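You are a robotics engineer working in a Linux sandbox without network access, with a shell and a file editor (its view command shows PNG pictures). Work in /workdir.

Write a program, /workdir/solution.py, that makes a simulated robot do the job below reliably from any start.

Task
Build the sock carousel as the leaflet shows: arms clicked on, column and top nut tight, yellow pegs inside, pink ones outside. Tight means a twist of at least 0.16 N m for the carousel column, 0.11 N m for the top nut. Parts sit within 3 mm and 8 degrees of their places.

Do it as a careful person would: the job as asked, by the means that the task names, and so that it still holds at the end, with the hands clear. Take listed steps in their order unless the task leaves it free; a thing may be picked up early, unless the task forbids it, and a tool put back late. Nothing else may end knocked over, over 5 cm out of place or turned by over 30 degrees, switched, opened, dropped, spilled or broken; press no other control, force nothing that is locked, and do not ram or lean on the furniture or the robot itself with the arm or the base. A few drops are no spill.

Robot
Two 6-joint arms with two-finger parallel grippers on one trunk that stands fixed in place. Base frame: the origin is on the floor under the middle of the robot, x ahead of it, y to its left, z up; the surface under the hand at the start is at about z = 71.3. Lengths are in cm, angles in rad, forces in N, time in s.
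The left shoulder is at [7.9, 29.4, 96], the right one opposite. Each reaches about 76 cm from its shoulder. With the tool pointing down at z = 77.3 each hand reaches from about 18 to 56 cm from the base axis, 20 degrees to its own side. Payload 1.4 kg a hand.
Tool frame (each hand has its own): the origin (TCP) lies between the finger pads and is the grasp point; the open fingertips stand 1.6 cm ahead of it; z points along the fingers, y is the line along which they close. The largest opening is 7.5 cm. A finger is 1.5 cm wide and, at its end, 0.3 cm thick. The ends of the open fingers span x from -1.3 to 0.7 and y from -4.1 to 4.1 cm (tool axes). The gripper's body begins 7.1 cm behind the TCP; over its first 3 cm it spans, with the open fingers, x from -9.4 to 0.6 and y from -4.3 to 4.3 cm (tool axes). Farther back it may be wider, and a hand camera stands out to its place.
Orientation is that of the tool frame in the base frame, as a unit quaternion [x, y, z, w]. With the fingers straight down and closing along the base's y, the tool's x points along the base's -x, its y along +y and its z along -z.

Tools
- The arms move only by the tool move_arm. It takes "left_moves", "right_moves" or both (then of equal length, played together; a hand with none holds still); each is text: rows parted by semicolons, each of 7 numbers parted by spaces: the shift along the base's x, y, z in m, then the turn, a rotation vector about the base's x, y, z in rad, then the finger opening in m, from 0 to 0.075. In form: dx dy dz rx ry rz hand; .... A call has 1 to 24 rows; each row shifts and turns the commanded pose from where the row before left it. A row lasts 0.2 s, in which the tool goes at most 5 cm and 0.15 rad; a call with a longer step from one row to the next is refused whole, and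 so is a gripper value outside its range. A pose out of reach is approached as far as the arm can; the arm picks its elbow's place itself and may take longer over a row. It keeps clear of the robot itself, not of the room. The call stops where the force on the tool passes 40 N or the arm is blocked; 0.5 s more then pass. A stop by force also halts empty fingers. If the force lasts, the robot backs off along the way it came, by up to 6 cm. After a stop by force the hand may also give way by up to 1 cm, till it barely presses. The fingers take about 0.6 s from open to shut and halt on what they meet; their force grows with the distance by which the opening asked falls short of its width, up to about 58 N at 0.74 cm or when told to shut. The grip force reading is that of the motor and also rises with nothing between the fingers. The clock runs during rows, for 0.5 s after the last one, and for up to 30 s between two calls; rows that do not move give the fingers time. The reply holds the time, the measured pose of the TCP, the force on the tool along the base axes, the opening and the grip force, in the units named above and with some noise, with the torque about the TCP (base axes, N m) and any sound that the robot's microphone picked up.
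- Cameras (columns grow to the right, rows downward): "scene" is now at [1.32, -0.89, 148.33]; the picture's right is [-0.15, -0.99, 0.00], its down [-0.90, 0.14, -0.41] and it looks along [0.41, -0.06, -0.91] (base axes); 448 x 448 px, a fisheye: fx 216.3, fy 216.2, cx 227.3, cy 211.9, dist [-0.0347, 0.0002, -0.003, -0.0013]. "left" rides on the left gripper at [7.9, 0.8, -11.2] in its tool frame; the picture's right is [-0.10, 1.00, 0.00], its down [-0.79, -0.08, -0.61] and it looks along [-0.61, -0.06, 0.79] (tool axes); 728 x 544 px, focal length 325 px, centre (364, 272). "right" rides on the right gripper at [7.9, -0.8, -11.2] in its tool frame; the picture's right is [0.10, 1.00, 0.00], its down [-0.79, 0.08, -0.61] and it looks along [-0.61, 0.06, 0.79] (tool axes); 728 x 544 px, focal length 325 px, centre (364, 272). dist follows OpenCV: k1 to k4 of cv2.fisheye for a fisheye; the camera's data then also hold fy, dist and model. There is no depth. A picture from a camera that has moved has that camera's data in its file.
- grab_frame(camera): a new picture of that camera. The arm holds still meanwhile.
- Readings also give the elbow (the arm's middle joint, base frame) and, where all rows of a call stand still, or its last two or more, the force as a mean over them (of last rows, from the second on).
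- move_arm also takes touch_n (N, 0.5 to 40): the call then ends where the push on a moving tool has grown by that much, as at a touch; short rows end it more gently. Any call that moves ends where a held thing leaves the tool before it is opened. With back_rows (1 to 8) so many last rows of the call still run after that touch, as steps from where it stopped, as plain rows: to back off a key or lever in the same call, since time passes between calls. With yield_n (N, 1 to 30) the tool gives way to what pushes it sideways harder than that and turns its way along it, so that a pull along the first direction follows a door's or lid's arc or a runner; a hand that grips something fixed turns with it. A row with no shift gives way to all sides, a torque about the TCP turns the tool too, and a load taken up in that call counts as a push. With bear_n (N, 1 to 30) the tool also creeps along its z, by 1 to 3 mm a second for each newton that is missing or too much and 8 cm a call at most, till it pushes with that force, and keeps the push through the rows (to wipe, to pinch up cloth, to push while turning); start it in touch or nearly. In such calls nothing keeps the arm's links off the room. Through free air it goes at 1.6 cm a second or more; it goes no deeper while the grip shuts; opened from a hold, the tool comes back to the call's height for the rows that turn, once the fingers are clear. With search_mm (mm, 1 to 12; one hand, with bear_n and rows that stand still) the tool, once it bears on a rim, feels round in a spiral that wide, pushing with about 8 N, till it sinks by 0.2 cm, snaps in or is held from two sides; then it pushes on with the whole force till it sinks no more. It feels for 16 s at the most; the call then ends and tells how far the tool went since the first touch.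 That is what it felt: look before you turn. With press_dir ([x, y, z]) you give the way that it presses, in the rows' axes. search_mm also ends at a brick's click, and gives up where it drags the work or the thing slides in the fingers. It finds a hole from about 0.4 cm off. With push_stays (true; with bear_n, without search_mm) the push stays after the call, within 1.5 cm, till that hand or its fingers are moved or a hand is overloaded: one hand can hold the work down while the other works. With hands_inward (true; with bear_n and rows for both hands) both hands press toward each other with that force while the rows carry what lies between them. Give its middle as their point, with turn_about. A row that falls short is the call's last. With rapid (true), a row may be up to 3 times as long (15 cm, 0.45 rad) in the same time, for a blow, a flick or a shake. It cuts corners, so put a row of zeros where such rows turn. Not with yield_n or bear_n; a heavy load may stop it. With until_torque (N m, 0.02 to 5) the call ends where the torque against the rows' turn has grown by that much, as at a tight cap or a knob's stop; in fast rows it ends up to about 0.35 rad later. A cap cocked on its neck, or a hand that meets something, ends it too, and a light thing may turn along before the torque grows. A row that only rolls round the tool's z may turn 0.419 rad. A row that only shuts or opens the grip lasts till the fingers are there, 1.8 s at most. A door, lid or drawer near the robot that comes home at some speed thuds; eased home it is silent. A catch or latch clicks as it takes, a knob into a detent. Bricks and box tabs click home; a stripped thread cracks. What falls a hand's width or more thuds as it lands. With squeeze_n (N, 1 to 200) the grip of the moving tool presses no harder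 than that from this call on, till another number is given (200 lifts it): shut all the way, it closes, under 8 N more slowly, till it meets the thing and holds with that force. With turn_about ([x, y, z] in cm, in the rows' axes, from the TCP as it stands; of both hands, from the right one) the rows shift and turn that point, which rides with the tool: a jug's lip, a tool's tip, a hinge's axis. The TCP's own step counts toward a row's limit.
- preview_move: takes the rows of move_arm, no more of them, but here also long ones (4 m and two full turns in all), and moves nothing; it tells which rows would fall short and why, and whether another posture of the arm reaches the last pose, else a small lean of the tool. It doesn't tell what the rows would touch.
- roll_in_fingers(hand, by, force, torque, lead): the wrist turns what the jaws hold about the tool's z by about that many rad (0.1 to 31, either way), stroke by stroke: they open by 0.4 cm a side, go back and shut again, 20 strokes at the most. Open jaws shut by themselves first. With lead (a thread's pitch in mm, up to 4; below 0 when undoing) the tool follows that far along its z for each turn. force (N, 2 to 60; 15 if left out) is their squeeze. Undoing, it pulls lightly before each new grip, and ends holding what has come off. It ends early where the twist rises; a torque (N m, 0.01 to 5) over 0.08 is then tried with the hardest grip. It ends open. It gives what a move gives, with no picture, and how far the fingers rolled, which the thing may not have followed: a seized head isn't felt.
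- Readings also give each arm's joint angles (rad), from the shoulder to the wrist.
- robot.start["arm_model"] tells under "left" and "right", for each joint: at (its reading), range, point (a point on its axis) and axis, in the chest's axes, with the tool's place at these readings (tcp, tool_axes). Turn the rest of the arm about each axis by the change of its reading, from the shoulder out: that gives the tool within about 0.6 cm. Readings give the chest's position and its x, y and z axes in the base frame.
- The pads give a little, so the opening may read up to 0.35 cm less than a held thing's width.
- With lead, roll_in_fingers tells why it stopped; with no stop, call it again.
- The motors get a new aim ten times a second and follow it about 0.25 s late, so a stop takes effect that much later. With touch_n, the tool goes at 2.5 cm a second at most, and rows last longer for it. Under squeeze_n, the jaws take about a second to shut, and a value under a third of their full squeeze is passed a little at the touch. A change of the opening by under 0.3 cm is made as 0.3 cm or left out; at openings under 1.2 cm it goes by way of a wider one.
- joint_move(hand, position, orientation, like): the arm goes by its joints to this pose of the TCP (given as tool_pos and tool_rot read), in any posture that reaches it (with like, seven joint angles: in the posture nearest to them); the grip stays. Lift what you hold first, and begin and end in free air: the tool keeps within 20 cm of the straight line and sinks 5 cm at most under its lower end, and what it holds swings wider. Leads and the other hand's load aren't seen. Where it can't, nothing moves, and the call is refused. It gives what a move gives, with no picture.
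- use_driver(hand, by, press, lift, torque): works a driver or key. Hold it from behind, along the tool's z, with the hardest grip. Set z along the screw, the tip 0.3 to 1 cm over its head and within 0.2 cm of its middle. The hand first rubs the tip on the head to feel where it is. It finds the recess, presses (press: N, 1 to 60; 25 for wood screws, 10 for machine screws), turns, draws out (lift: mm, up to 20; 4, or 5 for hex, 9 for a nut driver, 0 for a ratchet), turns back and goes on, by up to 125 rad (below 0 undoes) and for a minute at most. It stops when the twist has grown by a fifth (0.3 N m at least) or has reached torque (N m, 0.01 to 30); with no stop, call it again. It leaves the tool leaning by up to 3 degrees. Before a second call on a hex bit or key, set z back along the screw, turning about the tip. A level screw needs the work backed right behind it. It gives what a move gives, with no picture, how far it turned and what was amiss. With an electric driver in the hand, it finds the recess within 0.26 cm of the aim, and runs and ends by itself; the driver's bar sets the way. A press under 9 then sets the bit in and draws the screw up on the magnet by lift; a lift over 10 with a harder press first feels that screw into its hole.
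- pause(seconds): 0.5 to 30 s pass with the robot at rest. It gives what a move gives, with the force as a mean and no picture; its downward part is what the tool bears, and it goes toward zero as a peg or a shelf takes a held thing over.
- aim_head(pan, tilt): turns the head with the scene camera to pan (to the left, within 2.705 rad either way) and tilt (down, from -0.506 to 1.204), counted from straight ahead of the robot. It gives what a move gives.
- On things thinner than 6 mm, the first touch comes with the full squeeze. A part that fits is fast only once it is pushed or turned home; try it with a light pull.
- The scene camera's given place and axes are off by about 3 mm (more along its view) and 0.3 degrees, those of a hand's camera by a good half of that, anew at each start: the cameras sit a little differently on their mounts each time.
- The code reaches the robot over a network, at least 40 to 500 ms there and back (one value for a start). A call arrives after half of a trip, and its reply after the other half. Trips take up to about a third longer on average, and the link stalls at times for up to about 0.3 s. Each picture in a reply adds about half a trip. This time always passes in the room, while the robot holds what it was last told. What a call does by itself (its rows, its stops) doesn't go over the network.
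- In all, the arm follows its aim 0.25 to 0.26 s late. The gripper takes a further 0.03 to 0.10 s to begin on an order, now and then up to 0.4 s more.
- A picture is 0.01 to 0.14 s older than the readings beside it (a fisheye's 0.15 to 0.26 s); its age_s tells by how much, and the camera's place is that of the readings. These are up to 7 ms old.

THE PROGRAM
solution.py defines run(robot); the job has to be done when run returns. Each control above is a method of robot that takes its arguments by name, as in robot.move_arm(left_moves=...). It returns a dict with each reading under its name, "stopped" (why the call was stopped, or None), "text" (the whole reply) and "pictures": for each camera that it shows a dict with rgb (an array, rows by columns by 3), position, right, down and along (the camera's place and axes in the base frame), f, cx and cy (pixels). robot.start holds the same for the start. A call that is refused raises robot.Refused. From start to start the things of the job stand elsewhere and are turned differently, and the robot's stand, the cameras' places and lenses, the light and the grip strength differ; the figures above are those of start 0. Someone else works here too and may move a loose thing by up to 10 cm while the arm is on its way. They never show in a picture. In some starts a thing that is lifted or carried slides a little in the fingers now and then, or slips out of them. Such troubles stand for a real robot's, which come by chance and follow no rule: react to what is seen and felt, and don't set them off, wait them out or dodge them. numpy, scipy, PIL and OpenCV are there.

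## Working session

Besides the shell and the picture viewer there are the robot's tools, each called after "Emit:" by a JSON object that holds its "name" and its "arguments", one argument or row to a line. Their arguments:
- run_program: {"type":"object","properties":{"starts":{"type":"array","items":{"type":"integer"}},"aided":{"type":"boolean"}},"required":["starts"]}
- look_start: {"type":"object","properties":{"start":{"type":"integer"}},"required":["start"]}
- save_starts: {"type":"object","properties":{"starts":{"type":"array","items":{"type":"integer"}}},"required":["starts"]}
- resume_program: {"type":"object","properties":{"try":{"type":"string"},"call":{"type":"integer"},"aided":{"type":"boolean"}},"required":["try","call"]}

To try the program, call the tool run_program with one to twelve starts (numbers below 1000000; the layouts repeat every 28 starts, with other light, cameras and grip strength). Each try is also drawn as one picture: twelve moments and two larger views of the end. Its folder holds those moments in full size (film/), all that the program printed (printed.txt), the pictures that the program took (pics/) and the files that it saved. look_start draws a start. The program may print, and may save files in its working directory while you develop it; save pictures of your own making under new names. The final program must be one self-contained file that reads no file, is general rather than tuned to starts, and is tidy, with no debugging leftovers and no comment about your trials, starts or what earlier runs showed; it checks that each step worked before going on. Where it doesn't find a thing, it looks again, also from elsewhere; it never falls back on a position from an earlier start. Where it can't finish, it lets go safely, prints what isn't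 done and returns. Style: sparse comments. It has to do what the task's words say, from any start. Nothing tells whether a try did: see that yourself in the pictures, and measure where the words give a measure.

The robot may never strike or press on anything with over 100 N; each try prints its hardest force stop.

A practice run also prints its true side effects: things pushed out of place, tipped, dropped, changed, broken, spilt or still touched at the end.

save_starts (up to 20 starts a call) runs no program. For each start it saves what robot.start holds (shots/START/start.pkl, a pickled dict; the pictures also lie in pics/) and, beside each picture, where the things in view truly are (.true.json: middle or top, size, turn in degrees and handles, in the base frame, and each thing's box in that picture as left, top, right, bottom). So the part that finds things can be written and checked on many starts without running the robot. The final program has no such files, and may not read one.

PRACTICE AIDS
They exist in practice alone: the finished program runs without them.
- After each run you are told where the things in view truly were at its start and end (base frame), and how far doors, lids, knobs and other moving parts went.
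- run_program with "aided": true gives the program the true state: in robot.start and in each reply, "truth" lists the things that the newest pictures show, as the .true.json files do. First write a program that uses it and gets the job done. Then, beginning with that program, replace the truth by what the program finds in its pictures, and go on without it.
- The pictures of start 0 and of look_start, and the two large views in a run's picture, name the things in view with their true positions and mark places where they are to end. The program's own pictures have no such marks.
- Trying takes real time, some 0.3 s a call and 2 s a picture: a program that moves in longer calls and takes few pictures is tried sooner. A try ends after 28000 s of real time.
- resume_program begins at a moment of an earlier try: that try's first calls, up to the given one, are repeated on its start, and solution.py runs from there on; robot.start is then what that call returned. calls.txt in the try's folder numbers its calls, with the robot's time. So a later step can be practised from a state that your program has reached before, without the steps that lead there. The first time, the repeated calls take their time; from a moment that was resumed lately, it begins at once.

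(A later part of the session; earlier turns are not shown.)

View /workdir/dev/a.png

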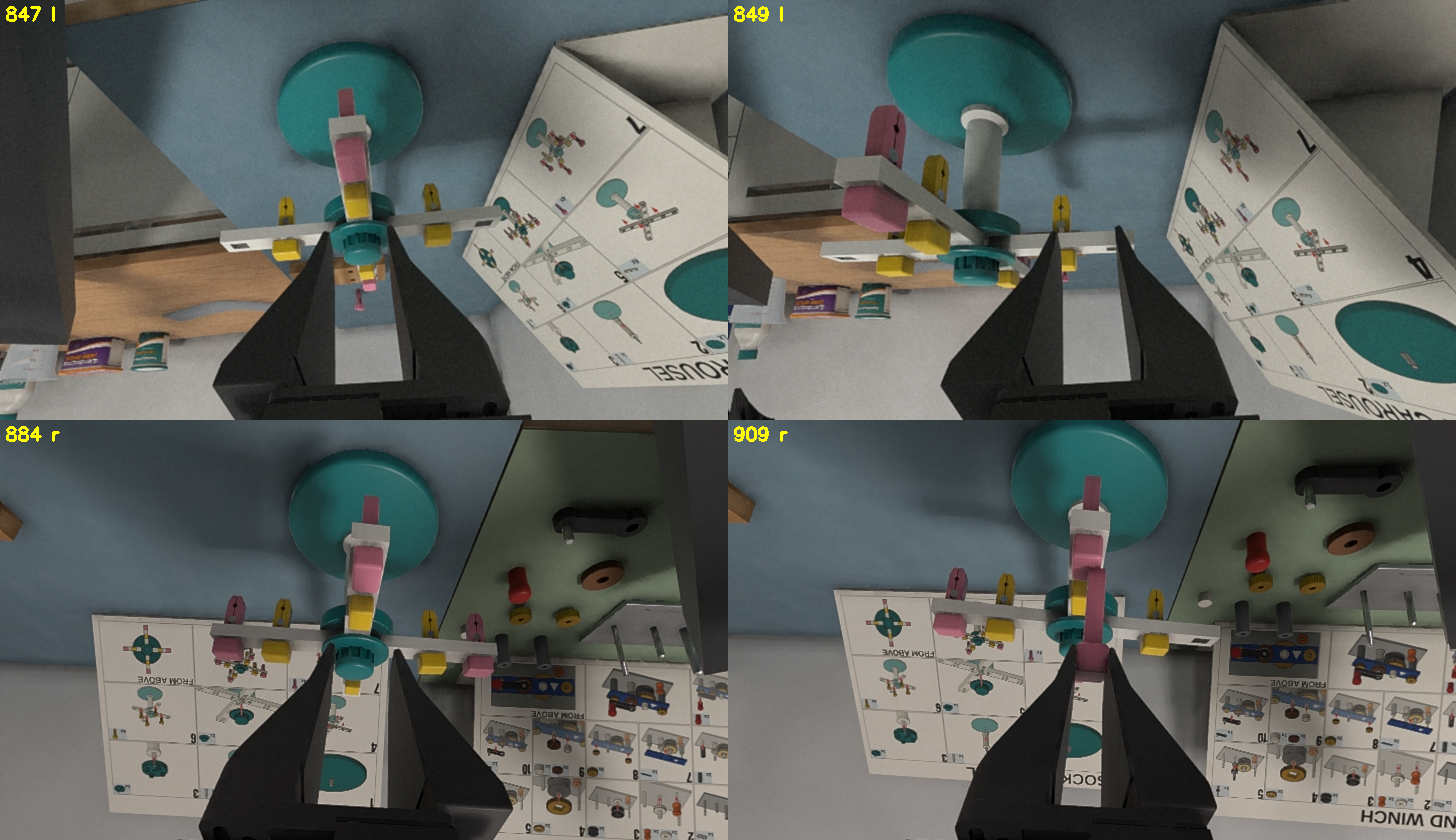

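```bash
cd /workdir && cat dev/film.py | head -20; grep -n "^def agreement" -A22 dev/src/c_vision.py; grep -n "^def fit(" -A42 dev/src/c_vision.py; grep -n "^class Picture" -A95 dev/src/c_vision.py; grep -h "inspect .* peg" runs/08[14]_*/trace.txt runs/092*/trace.txt | awk '{h=$5; m=$7; c=$10; n++; if (h>0.2||m<0.4||c<0.3) b++} END {print n, b}'; grep "inspect .* peg" runs/08[14]_*/trace.txt runs/092*/trace.txt | awk '$5>0.25||$10<0.3' | cut -c6-130
```

```text
"""python3 dev/film.py RUN 'call numbers' ncols scale box"""
import pickle,sys,cv2,numpy as np,glob
def runlog(run):
    n,_,st=str(run).partition('.')
    d=sorted(glob.glob(f'/workdir/runs/{int(n):03d}_start{st or "*"}'))[0]
    return d,pickle.loads(b''.join(open(f,'rb').read() for f in sorted(glob.glob(d+'/log.pkl*'))))
def shots(L):
    for e in L['log']:
        for c,p in (e.get('r',{}).get('pictures') or {}).items(): yield e['n'],c,p,e
def dec(p): return dict(p,rgb=cv2.imdecode(p['rgb'],1))
if __name__=='__main__':
    d,L=runlog(sys.argv[1]); P=list(shots(L)); print([n for n,*_ in P])
    want=eval(sys.argv[2]); nc=int(sys.argv[3]); sc=float(sys.argv[4]); x0,y0,x1,y1=eval(sys.argv[5]) if len(sys.argv)>5 else (0,0,728,420)
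    ims=[]
    for k,(n,c,p,e) in enumerate(P):
        if n in want or k-len(P) in want:
            im=dec(p)['rgb'][...,::-1]
            if im.shape[1]!=728: im=cv2.copyMakeBorder(im,0,96,0,280,0)
            im=cv2.resize(im[y0:y1,x0:x1],None,fx=sc,fy=sc,interpolation=cv2.INTER_CUBIC if sc>1 else cv2.INTER_AREA)
            cv2.putText(im,'%d %s'%(n,c[0]),(5,20),0,0.6,(0,255,255),2); ims.append(im)
199:def agreement(picture, shape, frame, reach):
200-    """How well the shape's edges, as they stand, lie on edges of the picture."""
201-    miss, _, strength, share = edge_rows(picture, shape, frame, reach)
202-    return (share * np.tanh(strength / 15) * np.exp(-2 * (miss / reach) ** 2)).sum() / (share.sum() + 10)
203-
204-
205-def hunt(picture, shape, frame, reach):
206-    """The few poses up to reach across the picture in which the shape's edges agree best."""
207-    ticks = np.linspace(-reach, reach, 11)
208-    trials = shifted(frame, np.array(list(product(ticks, ticks))) @ picture.camera[:3, :2].T)
209-    return sorted(trials, key=lambda trial: -agreement(picture, shape, trial, 5))[:4]
210-
211-
212-def coverage(picture, kind, frame):
213-    """Shares of the outline in view and of the right colour, and of its border of that colour and on known ground."""
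214-    if picture.depth(carry(frame, kind.shape.corners)).min() < 2:
215-        return 0, 0, 0, 0
216-    corner, size = picture.window(kind.shape, frame, 8)
217-    body = picture.draw(kind.shape, frame, corner, size)
218-    core = grow(picture.draw(kind.shape, frame, corner, size, holes=True), -1)
219-    border = grow(body, 5) & ~grow(body, 2)
220-    free, colour, table, props = (crop(mask, corner, size) > 0 for mask in
221-                                  (picture.free, picture.masks[kind.colour], picture.masks['table'], picture.props))
183:def fit(pictures, shape, start, prior, centre=None, reaches=(5, 4, 3, 2, 2)):
184-    """Moves a shape from start until its edges lie on those of the pictures; prior holds it to centre."""
185-    frame, centre = start, start if centre is None else centre
186-    for reach in reaches:
187-        miss, rows, strength, share = map(np.concatenate, zip(*(edge_rows(p, shape, frame, reach) for p in pictures)))
188-        step, rest = np.zeros(6), miss
189-        for _ in range(4):
190-            weight = share * np.minimum(strength / 25, 1) ** 2 / (1 + (3 * rest / reach) ** 2) ** 2
191-            information, pull = rows.T @ (rows * weight[:, None]), rows.T @ (weight * miss)
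192-            step = np.linalg.solve(information + prior, pull + prior @ gap(centre, frame))
193-            rest = miss - rows @ step
194-        frame = nudge(frame, step)
195-    met = (share * (np.abs(rest) < 0.9) * np.minimum(strength / 15, 1)).sum() / (share.sum() + 1)
196-    return Fit(frame, information, pull - information @ step, met, share.sum())
197-
198-
199-def agreement(picture, shape, frame, reach):
200-    """How well the shape's edges, as they stand, lie on edges of the picture."""
201-    miss, _, strength, share = edge_rows(picture, shape, frame, reach)
202-    return (share * np.tanh(strength / 15) * np.exp(-2 * (miss / reach) ** 2)).sum() / (share.sum() + 10)
203-
204-
205-def hunt(picture, shape, frame, reach):
206-    """The few poses up to reach across the picture in which the shape's edges agree best."""
207-    ticks = np.linspace(-reach, reach, 11)
208-    trials = shifted(frame, np.array(list(product(ticks, ticks))) @ picture.camera[:3, :2].T)
209-    return sorted(trials, key=lambda trial: -agreement(picture, shape, trial, 5))[:4]
210-
211-
212-def coverage(picture, kind, frame):
213-    """Shares of the outline in view and of the right colour, and of its border of that colour and on known ground."""
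214-    if picture.depth(carry(frame, kind.shape.corners)).min() < 2:
215-        return 0, 0, 0, 0
216-    corner, size = picture.window(kind.shape, frame, 8)
217-    body = picture.draw(kind.shape, frame, corner, size)
218-    core = grow(picture.draw(kind.shape, frame, corner, size, holes=True), -1)
219-    border = grow(body, 5) & ~grow(body, 2)
220-    free, colour, table, props = (crop(mask, corner, size) > 0 for mask in
221-                                  (picture.free, picture.masks[kind.colour], picture.masks['table'], picture.props))
222-
223-    def share(mask, region):
224-        return (mask & region).sum() / (region.sum() + 1e-3)
225-    ground = share(table | props, border & (free | props))
32:class Picture:
33-    """A pinhole picture with its colour masks. clear lies outside the outlines of all its covers; free also has what
34-    shows in front of them by its other colour; props is where a known part is seen."""
35-
36-    def __init__(self, rgb, camera, focal, centre, grey):
37-        self.rgb, self.camera, self.focal, self.centre = rgb.astype(np.float32), camera, focal, np.array(centre)
38-        self.size = np.array(rgb.shape[1::-1])
39-        smooth = cv2.GaussianBlur(self.rgb, (0, 0), 0.8) * (grey.mean() / grey) + 3
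40-        red, blue = np.log(smooth[..., 0] / smooth[..., 1]), np.log(smooth[..., 2] / smooth[..., 1])
41-        light = smooth.mean(2)
42-        table = (red < -0.1) & (red > -0.33) & (blue > 0.03)
43-        self.light = np.median(light[table]) if table.mean() > 0.02 else 2 * grey.mean()
44-        self.masks = {'table': table, 'teal': red < -0.42, 'pink': (red > 0.17) & (blue > 0.02),
45-                      'yellow': (blue < -0.3) & (blue + 2.2 * red < -0.2),
46-                      'wood': (red > 0.12) & (blue < -0.18) & (blue + 2.2 * red > -0.2),
47-                      'white': (np.abs(red) < 0.085) & (np.abs(blue) < 0.09) & (light > 0.8 * self.light)}
48-        self.free = self.clear = np.ones(table.shape, bool)
49-        self.props = ~self.free
50-        self.covers, self.view, self.gamma = [], None, 2.7
51-
52-    @property
53-    def eye(self):
54-        return self.camera[:3, 3]
55-
56-    def project(self, points):
57-        local = (points - self.eye) @ self.camera[:3, :3]
58-        return local[..., :2] / np.maximum(local[..., 2:], 0.5) * self.focal + self.centre
59-
60-    def index(self, points):
61-        pixels = np.round(self.project(points)).astype(int).clip(0, self.size - 1)
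62-        return pixels[..., 1], pixels[..., 0]
63-
64-    def depth(self, points):
65-        return (points - self.eye) @ self.camera[:3, 2]
66-
67-    def cast(self, pixel, height):
68-        ray = self.camera[:3, :3] @ np.r_[(pixel - self.centre) / self.focal, 1]
69-        return self.eye + ray * (height - self.eye[2]) / min(ray[2], -1e-3)
70-
71-    def shows(self, points, skip=None):
72-        pixels = self.project(points)
73-        shown = ((pixels >= 4) & (pixels < self.size - 4)).all(-1) & (self.depth(points) > 2)
74-        doubtful = np.flatnonzero(shown)[~self.clear[tuple(pixels[shown].astype(int).T[::-1])]]
75-        for shape, frame, margin in self.covers:
76-            if len(doubtful) and shape is not skip:
77-                back = inverse(frame)
78-                shown[doubtful] &= ~shape.hides(carry(back, points[doubtful]), point(back, self.eye), margin)
79-        return shown
80-
81-    def draw(self, shape, frame, corner=(0, 0), size=None, scale=1.0, holes=False):
82-        """The outline of a shape, filled, in a window of the picture."""
83-        mask = np.zeros(tuple(self.size if size is None else size)[::-1], np.uint8)
84-
85-        def fill(points, value):
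86-            points = carry(frame, points)
87-            if self.depth(points).max() > 0.5:
88-                pixels = (self.project(points) - corner + 0.5) * scale - 0.5
89-                cv2.fillConvexPoly(mask, cv2.convexHull(np.int32(pixels.clip(-5000, 5000) * 16)), value, cv2.LINE_8, 4)
90-        for solid in shape.solids:
91-            fill(solid, 1)
92-        for rim, facing in shape.holes if holes else ():
93-            if (self.eye - point(frame, rim[0])) @ frame[:3, :3] @ facing > 0:
94-                fill(rim, 0)
95-        return mask > 0
96-
97-    def window(self, shape, frame, margin):
98-        pixels = self.project(carry(frame, shape.corners)).clip(-300, self.size + 300)
99-        corner = np.floor(pixels.min(0) - margin).astype(int)
100-        return corner, np.ceil(pixels.max(0) + margin).astype(int) - corner
101-
102-    def cover(self, shape, frame, margin):
103-        outside = ~grow(self.draw(shape, frame), 1.5 + abs(margin) * self.focal / 10)
104-        self.covers, self.clear = self.covers + [(shape, frame, margin)], self.clear & outside
105-        for colour in ('yellow', 'pink', 'teal', 'white'):
106-            if shape.colour not in (None, colour):
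107-                outside = outside | self.masks[colour]
108-        self.free, self.props = self.free & outside, self.props | ~outside if shape.colour else self.props
109-
110-    def covered(self, bodies, margin):
111-        twin = copy.copy(self)
112-        for shape, frame in bodies:
113-            twin.cover(shape, frame, margin)
114-        return twin
115-
116-    def tinted(self, colour):
117-        """For the pegs' colours, a twin that shows how much there is of it rather than light and shade."""
118-        twin = copy.copy(self)
119-        if colour in TINTS:
120-            twin.rgb, twin.gamma = np.dstack([self.rgb @ np.float32(TINTS[colour])] * 3), 1
121-        return twin
122-
123-    def cover_hand(self, tool, opening):
124-        self.cover(PALM, tool, 0.2)
125-        for side, finger in FINGERS.items():
126-            self.cover(finger, tool @ pose(side * opening / 2 * Y), 0.13)
127-
725 536
081_start100/trace.txt:[889] inspect yellow peg 2 -0.05 met 0.97 28.67 colour 0.99 0.38
081_start100/trace.txt:[952] inspect yellow peg 1 -0.04 met 0.93 28.84 colour 0.99 0.38
081_start100/trace.txt:[1059] inspect yellow peg 3 0.00 met 0.97 28.89 colour 0.99 0.38
081_start100/trace.txt:[1129] inspect pink peg 1 -0.12 met 0.78 40.09 colour 0.99 0.53
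081_start100/trace.txt:[1170] inspect pink peg 2 0.28 met 0.74 29.07 colour 0.99 0.63
081_start100/trace.txt:[1172] inspect pink peg 2 0.04 met 0.78 34.92 colour 0.95 0.53
081_start100/trace.txt:[1215] inspect pink peg 3 0.03 met 0.89 60.24 colour 0.94 0.63
081_start100/trace.txt:[1217] inspect yellow peg 2 0.04 met 0.94 16.56 colour 0.99 0.35
081_start100/trace.txt:[1217] inspect yellow peg 1 0.11 met 0.60 31.63 colour 0.86 0.61
081_start100/trace.txt:[1217] inspect yellow peg 3 -0.00 met 0.61 42.99 colour 0.95 0.58
081_start100/trace.txt:[1217] inspect pink peg 1 -0.00 met 0.97 31.78 colour 0.94 0.58
081_start100/trace.txt:[1217] inspect pink peg 2 0.00 met 0.00 0.00 colour 0.58 0.04
081_start100/trace.txt:[1217] inspect pink peg 3 0.03 met 0.41 41.95 colour 0.74 0.58
081_start100/trace.txt:[1219] inspect yellow peg 2 0.01 met 0.87 38.83 colour 0.99 0.48
081_start100/trace.txt:[1219] inspect pink peg 2 0.07 met 0.72 38.74 colour 0.98 0.48
081_start101/trace.txt:[580] inspect yellow peg 3 -0.00 met 0.97 28.99 colour 0.99 0.38
081_start101/trace.txt:[610] inspect yellow peg 1 -0.04 met 0.95 28.71 colour 0.99 0.38
081_start101/trace.txt:[640] inspect yellow peg 2 -0.04 met 0.97 28.81 colour 0.99 0.38
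081_start101/trace.txt:[705] inspect pink peg 3 2.35 met 0.38 48.94 colour 0.23 0.87
081_start101/trace.txt:[707] inspect pink peg 3 1.20 met 0.40 41.90 colour 0.82 0.77
081_start101/trace.txt:[709] inspect pink peg 3 0.08 met 0.98 54.88 colour 0.99 0.56
081_start101/trace.txt:[738] inspect pink peg 2 1.39 met 0.57 33.85 colour 0.41 0.73
081_start101/trace.txt:[742] inspect pink peg 2 0.00 met 0.33 41.43 colour 0.83 0.54
081_start101/trace.txt:[744] inspect pink peg 2 0.04 met 0.86 65.86 colour 0.97 0.60
081_start101/trace.txt:[848] inspect pink peg 1 0.41 met 0.51 34.19 colour 0.51 0.63
081_start101/trace.txt:[853] inspect pink peg 1 0.06 met 0.94 52.69 colour 0.97 0.55
081_start101/trace.txt:[858] inspect yellow peg 3 1.27 met 0.49 33.14 colour 0.52 0.80
081_start101/trace.txt:[858] inspect yellow peg 1 -0.05 met 0.80 27.80 colour 0.96 0.59
081_start101/trace.txt:[858] inspect yellow peg 2 2.32 met 0.27 39.98 colour 0.51 0.86
081_start101/trace.txt:[858] inspect pink peg 3 0.02 met 0.42 33.60 colour 0.65 0.59
081_start101/trace.txt:[858] inspect pink peg 2 0.02 met 0.33 41.06 colour 0.64 0.56
081_start101/trace.txt:[858] inspect pink peg 1 -0.06 met 0.88 24.60 colour 0.93 0.59
081_start101/trace.txt:[862] inspect yellow peg 3 -0.01 met 0.84 27.16 colour 0.94 0.55
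081_start101/trace.txt:[862] inspect yellow peg 2 -0.03 met 0.97 28.38 colour 0.99 0.38
081_start101/trace.txt:[862] inspect pink peg 2 0.00 met 0.96 40.25 colour 0.99 0.44
081_start102/trace.txt:[622] inspect yellow peg 3 -0.05 met 0.90 28.77 colour 0.99 0.38
081_start102/trace.txt:[649] inspect yellow peg 1 -0.02 met 0.97 27.90 colour 0.99 0.38
081_start102/trace.txt:[689] inspect yellow peg 2 0.00 met 0.94 50.68 colour 0.93 0.59
081_start102/trace.txt:[750] inspect pink peg 3 -0.02 met 0.93 27.33 colour 0.99 0.38
081_start102/trace.txt:[783] inspect pink peg 1 0.01 met 0.97 28.05 colour 0.99 0.38
081_start102/trace.txt:[826] inspect pink peg 2 0.01 met 0.54 34.46 colour 0.81 0.38
081_start102/trace.txt:[828] inspect yellow peg 3 0.14 met 0.56 29.16 colour 0.87 0.61
081_start102/trace.txt:[828] inspect yellow peg 1 0.02 met 0.87 30.47 colour 0.95 0.56
081_start102/trace.txt:[828] inspect yellow peg 2 0.01 met 0.92 29.85 colour 0.96 0.44
081_start102/trace.txt:[828] inspect pink peg 3 1.91 met 0.54 15.14 colour 0.06 0.18
081_start102/trace.txt:[828] inspect pink peg 1 0.02 met 0.97 30.47 colour 0.95 0.56
081_start102/trace.txt:[828] inspect pink peg 2 0.05 met 0.83 34.52 colour 0.97 0.44
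081_start102/trace.txt:[830] inspect pink peg 3 -0.05 met 0.63 24.18 colour 0.94 0.54
081_start105/trace.txt:[519] inspect yellow peg 3 -0.03 met 0.97 28.71 colour 0.99 0.38
081_start105/trace.txt:[548] inspect yellow peg 1 -0.01 met 0.97 30.79 colour 0.99 0.38
081_start105/trace.txt:[661] inspect yellow peg 2 0.06 met 0.95 60.11 colour 0.92 0.63
081_start105/trace.txt:[694] inspect pink peg 2 0.01 met 0.98 39.79 colour 0.98 0.46
081_start105/trace.txt:[726] inspect pink peg 3 0.04 met 0.83 46.79 colour 0.94 0.56
081_start105/trace.txt:[808] inspect pink peg 1 2.26 met 0.58 62.96 colour 0.66 0.84
< truncated lines 238-547 >
...6/trace.txt:[798] inspect pink peg 2 0.04 met 0.98 54.34 colour 0.97 0.58
092_start126/trace.txt:[876] inspect pink peg 1 2.14 met 0.89 59.41 colour 0.84 0.84
092_start126/trace.txt:[878] inspect pink peg 1 2.06 met 0.87 33.63 colour 0.93 0.84
092_start126/trace.txt:[904] inspect pink peg 1 0.11 met 0.62 38.59 colour 0.90 0.59
092_start126/trace.txt:[909] inspect yellow peg 2 0.04 met 0.42 40.64 colour 0.56 0.58
092_start126/trace.txt:[909] inspect yellow peg 1 -0.05 met 0.94 19.54 colour 0.99 0.38
092_start126/trace.txt:[909] inspect yellow peg 3 0.00 met 0.42 32.57 colour 0.94 0.39
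092_start126/trace.txt:[909] inspect pink peg 3 0.06 met 0.45 36.35 colour 0.87 0.39
092_start126/trace.txt:[909] inspect pink peg 2 -0.01 met 0.88 40.76 colour 0.94 0.59
092_start126/trace.txt:[909] inspect pink peg 1 -0.03 met 0.85 17.47 colour 0.89 0.37
092_start126/trace.txt:[914] inspect yellow peg 1 0.05 met 0.92 37.10 colour 0.94 0.53
092_start126/trace.txt:[914] inspect pink peg 1 0.15 met 0.78 33.87 colour 0.89 0.61
092_start128/trace.txt:[657] inspect yellow peg 3 -0.00 met 0.97 28.80 colour 0.99 0.38
092_start128/trace.txt:[687] inspect yellow peg 1 0.00 met 0.97 30.85 colour 0.99 0.38
092_start128/trace.txt:[723] inspect yellow peg 2 -0.01 met 0.97 28.90 colour 0.99 0.38
092_start128/trace.txt:[785] inspect pink peg 1 0.37 met 0.95 31.97 colour 0.95 0.63
092_start128/trace.txt:[790] inspect pink peg 1 0.05 met 0.86 42.92 colour 0.93 0.61
092_start128/trace.txt:[869] inspect pink peg 3 0.03 met 0.95 41.81 colour 0.97 0.50
092_start128/trace.txt:[931] inspect pink peg 2 0.05 met 0.92 65.26 colour 0.96 0.63
092_start128/trace.txt:[936] inspect yellow peg 3 -0.01 met 0.96 26.19 colour 0.99 0.38
092_start128/trace.txt:[936] inspect yellow peg 1 -0.11 met 0.94 14.55 colour 0.99 0.38
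092_start128/trace.txt:[936] inspect yellow peg 2 0.04 met 0.45 31.40 colour 0.91 0.58
092_start128/trace.txt:[936] inspect pink peg 1 0.11 met 0.75 13.35 colour 0.94 0.38
092_start128/trace.txt:[936] inspect pink peg 3 0.05 met 0.97 38.14 colour 0.99 0.44
092_start128/trace.txt:[936] inspect pink peg 2 -0.06 met 0.53 30.26 colour 0.91 0.61
092_start128/trace.txt:[942] inspect yellow peg 1 0.10 met 0.76 35.77 colour 0.98 0.54
092_start128/trace.txt:[942] inspect pink peg 1 0.07 met 0.75 38.80 colour 0.94 0.56
092_start129/trace.txt:[556] inspect yellow peg 2 -0.05 met 0.97 28.88 colour 0.99 0.38
092_start129/trace.txt:[628] inspect yellow peg 3 0.00 met 0.97 28.86 colour 0.99 0.38
092_start129/trace.txt:[666] inspect yellow peg 1 -0.07 met 0.97 28.81 colour 0.99 0.38
092_start129/trace.txt:[697] inspect pink peg 2 0.04 met 0.98 39.85 colour 0.95 0.47
092_start129/trace.txt:[732] inspect pink peg 3 0.04 met 0.93 39.89 colour 0.98 0.47
092_start129/trace.txt:[824] inspect pink peg 1 0.25 met 0.97 28.79 colour 0.91 0.63
092_start129/trace.txt:[830] inspect pink peg 1 0.77 met 0.50 43.88 colour 0.86 0.76
092_start129/trace.txt:[845] inspect pink peg 1 0.01 met 0.40 42.41 colour 0.78 0.58
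092_start129/trace.txt:[847] inspect pink peg 1 3.78 met 0.30 62.93 colour 0.33 1.00
092_start129/trace.txt:[849] inspect pink peg 1 0.07 met 0.78 48.34 colour 0.96 0.55
092_start129/trace.txt:[854] inspect yellow peg 2 -0.02 met 0.93 26.82 colour 0.97 0.39
092_start129/trace.txt:[854] inspect yellow peg 3 -0.02 met 0.94 30.39 colour 0.95 0.47
092_start129/trace.txt:[854] inspect yellow peg 1 0.05 met 0.33 26.40 colour 0.59 0.45
092_start129/trace.txt:[854] inspect pink peg 2 0.08 met 0.91 27.89 colour 0.97 0.47
092_start129/trace.txt:[854] inspect pink peg 3 0.06 met 0.85 26.27 colour 0.96 0.46
092_start129/trace.txt:[854] inspect pink peg 1 2.40 met 0.41 31.40 colour 0.48 0.87
092_start129/trace.txt:[859] inspect yellow peg 1 0.11 met 0.66 23.81 colour 0.79 0.46
092_start129/trace.txt:[859] inspect pink peg 1 -0.02 met 0.62 26.28 colour 0.86 0.38
092_start130/trace.txt:[793] inspect yellow peg 3 -0.06 met 0.97 28.79 colour 0.99 0.38
092_start130/trace.txt:[824] inspect yellow peg 2 -0.07 met 0.97 28.67 colour 0.99 0.38
092_start130/trace.txt:[970] inspect yellow peg 1 -0.06 met 0.97 28.96 colour 0.99 0.38
092_start130/trace.txt:[997] inspect pink peg 3 -0.10 met 0.96 25.06 colour 0.99 0.38
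092_start130/trace.txt:[1027] inspect pink peg 2 -0.04 met 0.93 28.97 colour 0.99 0.38
092_start130/trace.txt:[1067] inspect pink peg 1 0.08 met 0.98 39.87 colour 0.98 0.53
092_start130/trace.txt:[1119] inspect yellow peg 3 0.02 met 0.90 22.76 colour 0.97 0.53
092_start130/trace.txt:[1119] inspect yellow peg 2 0.17 met 0.63 26.92 colour 0.84 0.70
092_start130/trace.txt:[1119] inspect yellow peg 1 -0.00 met 0.93 29.69 colour 0.94 0.53
092_start130/trace.txt:[1119] inspect pink peg 3 0.03 met 0.90 20.95 colour 0.94 0.53
092_start130/trace.txt:[1119] inspect pink peg 2 0.17 met 0.95 19.36 colour 0.89 0.75
092_start130/trace.txt:[1119] inspect pink peg 1 0.06 met 0.71 33.90 colour 0.95 0.52
092_start130/trace.txt:[1121] inspect pink peg 2 -0.33 met 0.91 10.76 colour 0.99 0.32
092_start130/trace.txt:[1126] inspect pink peg 2 0.05 met 0.88 48.19 colour 0.95 0.58
092_start132/trace.txt:[629] inspect yellow peg 3 0.01 met 0.97 28.97 colour 0.99 0.38
092_start132/trace.txt:[658] inspect yellow peg 1 -0.03 met 0.97 28.89 colour 0.99 0.38
092_start132/trace.txt:[693] inspect yellow peg 2 -0.05 met 0.97 28.70 colour 0.99 0.38
092_start132/trace.txt:[759] inspect pink peg 1 0.40 met 0.94 31.86 colour 0.93 0.64
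092_start132/trace.txt:[764] inspect pink peg 1 0.03 met 0.84 42.95 colour 0.95 0.58
092_start132/trace.txt:[794] inspect pink peg 3 0.05 met 0.97 36.10 colour 0.95 0.41
092_start132/trace.txt:[822] inspect pink peg 2 -0.03 met 0.96 27.32 colour 0.99 0.38
092_start132/trace.txt:[1072] inspect yellow peg 3 0.21 met 0.85 25.11 colour 0.97 0.63
092_start132/trace.txt:[1072] inspect yellow peg 1 -0.11 met 0.95 19.10 colour 0.99 0.38
092_start132/trace.txt:[1072] inspect yellow peg 2 0.01 met 0.84 24.62 colour 0.95 0.49
092_start132/trace.txt:[1072] inspect pink peg 1 -0.02 met 0.94 16.77 colour 0.99 0.38
092_start132/trace.txt:[1072] inspect pink peg 3 0.33 met 0.81 27.29 colour 0.99 0.63
092_start132/trace.txt:[1072] inspect pink peg 2 -0.01 met 0.97 28.44 colour 0.96 0.53
092_start132/trace.txt:[1074] inspect yellow peg 3 0.01 met 0.88 33.03 colour 0.98 0.44
092_start132/trace.txt:[1074] inspect yellow peg 1 -0.05 met 0.89 35.95 colour 0.98 0.45
092_start132/trace.txt:[1074] inspect pink peg 1 0.01 met 0.92 35.73 colour 0.98 0.45
092_start132/trace.txt:[1074] inspect pink peg 3 0.02 met 0.73 25.73 colour 0.99 0.44
092_start133/trace.txt:[1023] inspect yellow peg 1 -0.03 met 0.97 28.77 colour 0.99 0.38
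092_start133/trace.txt:[1072] inspect yellow peg 3 0.01 met 0.97 35.59 colour 0.99 0.38
092_start133/trace.txt:[1129] inspect yellow peg 2 0.07 met 0.95 61.43 colour 0.92 0.63
092_start133/trace.txt:[1198] inspect pink peg 1 0.09 met 0.80 46.88 colour 0.96 0.50
092_start133/trace.txt:[1235] inspect pink peg 2 0.08 met 0.95 61.36 colour 0.96 0.61
092_start133/trace.txt:[1393] inspect pink peg 3 0.67 met 0.56 38.72 colour 0.81 0.68
092_start133/trace.txt:[1395] inspect pink peg 3 0.06 met 0.87 53.90 colour 0.96 0.40
092_start133/trace.txt:[1399] inspect yellow peg 1 -0.01 met 0.91 31.36 colour 0.96 0.58
092_start133/trace.txt:[1399] inspect yellow peg 3 0.05 met 0.47 31.23 colour 0.62 0.58
092_start133/trace.txt:[1399] inspect yellow peg 2 -0.13 met 0.87 14.35 colour 0.98 0.38
092_start133/trace.txt:[1399] inspect pink peg 1 0.06 met 0.63 31.39 colour 0.96 0.58
092_start133/trace.txt:[1399] inspect pink peg 2 -0.12 met 0.63 14.15 colour 0.87 0.40
092_start133/trace.txt:[1399] inspect pink peg 3 0.02 met 0.86 31.56 colour 0.96 0.58
092_start133/trace.txt:[1401] inspect yellow peg 2 0.08 met 0.71 19.20 colour 0.99 0.38
092_start133/trace.txt:[1401] inspect pink peg 2 0.28 met 0.93 19.30 colour 0.85 0.59
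092_start133/trace.txt:[1405] inspect yellow peg 2 0.02 met 0.89 31.51 colour 0.89 0.58
092_start133/trace.txt:[1405] inspect pink peg 2 0.10 met 0.68 30.40 colour 0.91 0.58
092_start134/trace.txt:[652] inspect yellow peg 2 -0.07 met 0.97 28.04 colour 0.99 0.38
092_start134/trace.txt:[683] inspect yellow peg 3 0.02 met 0.97 35.68 colour 0.99 0.38
092_start134/trace.txt:[725] inspect yellow peg 1 -0.02 met 0.97 32.84 colour 0.99 0.38
092_start134/trace.txt:[809] inspect pink peg 2 -0.01 met 0.48 30.96 colour 0.73 0.38
092_start134/trace.txt:[884] inspect pink peg 1 0.20 met 0.54 38.64 colour 0.84 0.58
092_start134/trace.txt:[1362] inspect pink peg 3 0.03 met 0.50 33.51 colour 0.91 0.38
092_start134/trace.txt:[1412] inspect yellow peg 2 0.04 met 0.95 19.36 colour 0.89 0.50
092_start134/trace.txt:[1412] inspect yellow peg 3 0.01 met 0.35 34.40 colour 0.85 0.61
092_start134/trace.txt:[1412] inspect yellow peg 1 0.07 met 0.80 29.43 colour 0.92 0.54
092_start134/trace.txt:[1412] inspect pink peg 2 0.02 met 0.96 22.05 colour 0.88 0.56
092_start134/trace.txt:[1412] inspect pink peg 1 0.04 met 0.91 24.20 colour 0.90 0.62
092_start134/trace.txt:[1412] inspect pink peg 3 0.03 met 0.57 35.46 colour 0.93 0.61
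092_start134/trace.txt:[1417] inspect yellow peg 2 0.00 met 0.91 32.72 colour 0.93 0.56
092_start134/trace.txt:[1417] inspect yellow peg 3 0.02 met 0.86 35.19 colour 0.95 0.44
092_start135/trace.txt:[528] inspect yellow peg 2 0.04 met 0.97 30.53 colour 0.99 0.38
092_start135/trace.txt:[560] inspect yellow peg 3 -0.02 met 0.93 28.69 colour 0.99 0.38
092_start135/trace.txt:[693] inspect yellow peg 1 -0.04 met 0.97 28.95 colour 0.99 0.38
092_start135/trace.txt:[726] inspect pink peg 3 0.59 met 0.72 33.02 colour 0.88 0.67
092_start135/trace.txt:[731] inspect pink peg 3 0.06 met 0.45 45.98 colour 0.77 0.50
092_start135/trace.txt:[801] inspect pink peg 2 0.30 met 0.49 39.66 colour 0.86 0.67
092_start135/trace.txt:[803] inspect pink peg 2 0.03 met 0.86 47.51 colour 0.97 0.55
092_start135/trace.txt:[847] inspect pink peg 1 -0.04 met 0.47 42.40 colour 0.93 0.46
092_start135/trace.txt:[852] inspect yellow peg 2 -0.01 met 0.88 26.21 colour 0.95 0.48
092_start135/trace.txt:[852] inspect yellow peg 3 -0.12 met 0.87 22.06 colour 0.93 0.45
092_start135/trace.txt:[852] inspect yellow peg 1 0.00 met 0.87 30.33 colour 0.94 0.44
092_start135/trace.txt:[852] inspect pink peg 3 -0.11 met 0.89 17.19 colour 0.95 0.45
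092_start135/trace.txt:[852] inspect pink peg 2 0.03 met 0.92 23.93 colour 0.97 0.48
092_start135/trace.txt:[852] inspect pink peg 1 0.04 met 0.78 22.16 colour 0.99 0.35
092_start135/trace.txt:[854] inspect pink peg 3 -0.01 met 0.95 38.78 colour 0.93 0.58
092_start136/trace.txt:[492] inspect yellow peg 1 -0.01 met 0.97 28.74 colour 0.99 0.38
092_start136/trace.txt:[520] inspect yellow peg 2 -0.02 met 0.96 27.26 colour 0.99 0.38
092_start136/trace.txt:[622] inspect yellow peg 3 0.34 met 0.59 39.56 colour 0.96 0.56
092_start136/trace.txt:[625] inspect yellow peg 3 -0.00 met 0.80 38.89 colour 0.94 0.55
092_start136/trace.txt:[665] inspect pink peg 3 -0.21 met 0.95 17.36 colour 0.99 0.30
092_start136/trace.txt:[667] inspect pink peg 3 0.03 met 0.43 42.01 colour 0.71 0.58
092_start136/trace.txt:[731] inspect pink peg 1 0.09 met 0.85 38.77 colour 0.97 0.70
092_start136/trace.txt:[777] inspect pink peg 2 0.08 met 0.84 47.92 colour 0.99 0.53
092_start136/trace.txt:[830] inspect yellow peg 1 1.31 met 0.39 39.45 colour 0.49 0.80
092_start136/trace.txt:[830] inspect yellow peg 2 0.02 met 0.92 24.71 colour 0.93 0.54
092_start136/trace.txt:[830] inspect yellow peg 3 0.03 met 0.40 23.32 colour 0.71 0.48
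092_start136/trace.txt:[830] inspect pink peg 3 0.04 met 0.34 25.00 colour 0.60 0.55
092_start136/trace.txt:[830] inspect pink peg 1 2.87 met 0.45 46.88 colour 0.22 0.94
092_start136/trace.txt:[830] inspect pink peg 2 -0.02 met 0.91 21.42 colour 0.92 0.55
092_start136/trace.txt:[836] inspect yellow peg 1 -0.14 met 0.60 23.73 colour 0.92 0.49
092_start136/trace.txt:[836] inspect yellow peg 3 0.01 met 0.35 41.26 colour 0.81 0.55
092_start136/trace.txt:[836] inspect pink peg 3 0.13 met 0.37 45.45 colour 0.79 0.63
092_start136/trace.txt:[836] inspect pink peg 1 -0.10 met 0.87 21.68 colour 0.94 0.54
092_start136/trace.txt:[839] inspect yellow peg 3 0.01 met 0.78 33.51 colour 0.95 0.59
092_start136/trace.txt:[839] inspect pink peg 3 0.04 met 0.64 32.47 colour 0.96 0.58
092_start137/trace.txt:[661] inspect yellow peg 1 -0.03 met 0.97 28.87 colour 0.99 0.38
092_start137/trace.txt:[715] inspect yellow peg 2 -0.00 met 0.97 28.73 colour 0.99 0.38
092_start137/trace.txt:[759] inspect yellow peg 3 -0.04 met 0.97 30.87 colour 0.99 0.38
092_start137/trace.txt:[831] inspect pink peg 3 0.08 met 0.47 38.74 colour 0.99 0.53
092_start137/trace.txt:[875] inspect pink peg 1 0.75 met 0.43 35.01 colour 0.85 0.67
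092_start137/trace.txt:[877] inspect pink peg 1 -0.00 met 0.77 42.99 colour 0.95 0.58
092_start137/trace.txt:[929] inspect pink peg 2 0.00 met 0.88 50.82 colour 0.93 0.56
092_start137/trace.txt:[931] inspect yellow peg 1 -0.02 met 0.94 30.53 colour 0.95 0.56
092_start137/trace.txt:[931] inspect yellow peg 2 0.00 met 0.90 37.48 colour 0.96 0.46
092_start137/trace.txt:[931] inspect yellow peg 3 -0.03 met 0.95 39.01 colour 0.94 0.56
092_start137/trace.txt:[931] inspect pink peg 3 -0.01 met 0.90 41.02 colour 0.95 0.56
092_start137/trace.txt:[931] inspect pink peg 1 -0.05 met 0.74 29.20 colour 0.97 0.56
092_start137/trace.txt:[931] inspect pink peg 2 0.07 met 0.93 40.12 colour 0.96 0.46
092_start138/trace.txt:[671] inspect yellow peg 2 -0.05 met 0.97 28.92 colour 0.99 0.38
092_start138/trace.txt:[699] inspect yellow peg 1 -0.02 met 0.97 28.67 colour 0.99 0.38
092_start138/trace.txt:[750] inspect yellow peg 3 -0.00 met 0.97 32.82 colour 0.99 0.38
092_start138/trace.txt:[826] inspect pink peg 1 0.69 met 0.57 33.74 colour 0.76 0.67
092_start138/trace.txt:[828] inspect pink peg 1 0.03 met 0.90 38.13 colour 0.99 0.46
092_start138/trace.txt:[860] inspect pink peg 2 0.82 met 0.54 34.02 colour 0.86 0.70
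092_start138/trace.txt:[862] inspect pink peg 2 0.04 met 0.93 39.80 colour 0.93 0.58
092_start138/trace.txt:[949] inspect pink peg 3 0.20 met 0.64 32.61 colour 0.78 0.54
092_start138/trace.txt:[951] inspect yellow peg 2 0.03 met 0.75 14.97 colour 0.87 0.18
092_start138/trace.txt:[951] inspect yellow peg 1 -0.01 met 0.92 23.96 colour 0.95 0.50
092_start138/trace.txt:[951] inspect yellow peg 3 -0.01 met 0.50 27.69 colour 0.86 0.48
092_start138/trace.txt:[951] inspect pink peg 1 -0.02 met 0.94 21.68 colour 0.95 0.50
092_start138/trace.txt:[951] inspect pink peg 2 -0.00 met 0.79 13.36 colour 0.92 0.33
092_start138/trace.txt:[951] inspect pink peg 3 0.03 met 0.38 31.93 colour 0.76 0.48
092_start138/trace.txt:[956] inspect yellow peg 2 0.07 met 0.39 38.51 colour 0.87 0.48
092_start138/trace.txt:[956] inspect pink peg 2 0.07 met 0.41 41.90 colour 0.84 0.48
092_start138/trace.txt:[956] inspect pink peg 3 0.02 met 0.97 29.46 colour 0.97 0.58
092_start138/trace.txt:[958] inspect yellow peg 2 0.03 met 0.92 46.47 colour 0.94 0.58
```

```bash
cd /workdir && ls dev | head -100 && wc -l dev/src/*.py && diff -r dev/src dev/src084 && echo same
```

```text
a.png
an1.py
armdb.py
b.png
ba0.py
ba1.pkl
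ba1.py
base.py
brief.py
build.py
calfit.py
calls.py
cmp.py
coarse.pkl
colstat.py
devrun.py
dips.py
dips2.py
ed.py
endpegs.py
events.py
explore1.py
explore2.py
explore3.py
explore4.py
explore5.py
explore6.py
film.py
final.py
final071.py
final085.py
final_main.py
fit0.py
fresh
go
helddb.py
heldstat.py
jl.py
joints.py
kin.py
lay.py
lay0.png
lay1.png
lib.py
lint.py
looks47_1.pkl
looks47_2.pkl
looks47_3.pkl
looks47_3_699.pkl
looks47_3_739.pkl
looks47_3_894.pkl
looks47_5.pkl
lying.py
maperr.py
models0.py
mounts.py
moved.py
moves.py
multi
near.py
notes.py
nutdb.py
ortho.py
ov.py
ov0.py
ovs.py
p
pegdb.py
pics.py
play.pkl
plot.py
pnp.py
pnp6.pkl
pnp7.1.pkl
pnp7.10.pkl
pnp7.17.pkl
py
rect.py
replay.py
resurvey.py
rotdb.py
sheet.py
shots.py
sim.py
simall
slant.py
src
src047
src051
src055
src057
src059
src060
src061
src063
src066
src067
src070
src071
src081
   107 dev/src/a_geom.py
   188 dev/src/b_shapes.py
   487 dev/src/c_vision.py
   323 dev/src/d_arm.py
   283 dev/src/e_space.py
   240 dev/src/f_hand.py
   407 dev/src/g_job.py
  1011 dev/src/h_build.py
  3046 total
same
```

```bash
cd /workdir && grep -n "^def \|^class \|    def " dev/src/h_build.py
```

```text
12:class Fitting:
22:    def hover(self):
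26:def tolerating(*slack, on_pin=False):
45:def best_fit(fits):
49:def find_arm(picture, guess, hole):
51:    def best(frames, count):
60:class Carousel:
64:    def __init__(self, place):
69:    def update(self, proud=0.0):
77:    def add(self, kind, index):
82:    def remove(self, kind, index):
88:    def count(self, kind):
91:    def free(self, kind):
95:    def hub(self):
98:    def seat(self, kind, index):
102:    def slot(self, kind, index):
105:    def pegs(self):
108:    def pieces(self):
111:    def turned(self, angle):
114:    def bodies(self, spin=0.0):
118:    def rockings(self):
125:    def fit_stem(self, picture, shape, frame):
130:    def fit_rotor(self, picture, foot, turn, slack):
140:        def fit_from(frame):
153:    def locate(self, picture, turn=0.0):
182:    def seen_slot(self, picture, foot, kind, index):
195:    def sight(self, picture, kind, index, turn=0.0):
198:    def inspect(self, picture, foot, kind, index):
225:def regard_load(hand, picture):
230:    def fit_from(start, centre):
235:    def merit(option):
253:def skew_of(arm, slot):
260:class Hunch:
264:    def __init__(self, sight, weights):
268:    def chance(self, misses):
271:    def best(self):
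276:    def landed(self, aimed, seen):
287:class Thread:
304:def fallen(frame):
309:def cheapest(moves):
313:class Builder(Workplace):
314:    def confirm(self, picture, part, guess, planned, slack):
343:    def approach(self, move, way, opening):
354:    def opening_for(self, move):
360:        def room(play):
365:    def pick(self, move):
397:    def drag(self, move):
415:    def let_go(self, hand, way):
421:    def set_down(self, hand, target):
425:        def best_tool():
451:    def aim_load(self, hand, index, turn, free=True):
463:    def line_up(self, hand, index, offset):
487:    def insert(self, hand, index):
509:    def take_home(self, hand, index, slot, sure):
528:    def square(self, hand, index, slot):
541:    def click(hand, tool):
551:    def press(self, hand, tool, sure=True):
566:    def mount(self, move):
578:    def check(self, hand=None, turn=0.4):
608:    def face_carousel(self, entries):
621:    def push_home(self, kind, index, height):
630:    def reseat(self, kind, index, height):
652:    def poke(self, kind, index, height):
670:    def screw(self, kind):
677:        def come_over():
701:    def way_out(self):
710:    def draw_out(self, hand, opening):
734:    def stroke(self, hand, tool, opening, kind):
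736:        def turning(rolls):
758:    def tighten(hand, tool, opening, twist):
775:    def add(self, kind):
790:    def carry_out(self, move):
802:    def put_back(self, hand):
814:    def recover(self):
837:    def attempt(self, step, *arguments):
850:    def look_round(self):
862:    def next_step(self):
877:    def build(self):
884:    def give_up(self):
893:    def endings(self, kind, free, grips, may_spin):
911:    def topplings(self, part):
923:    def choose(self, kind, may_spin=True):
941:                def onward(frame):
959:    def uncoverings(self, part):
961:        def effort(spin):
970:    def rescue(self):
980:    def turn_hub(self, angle):
1007:    def aim_at(self, hand, kind, index, turn):
```

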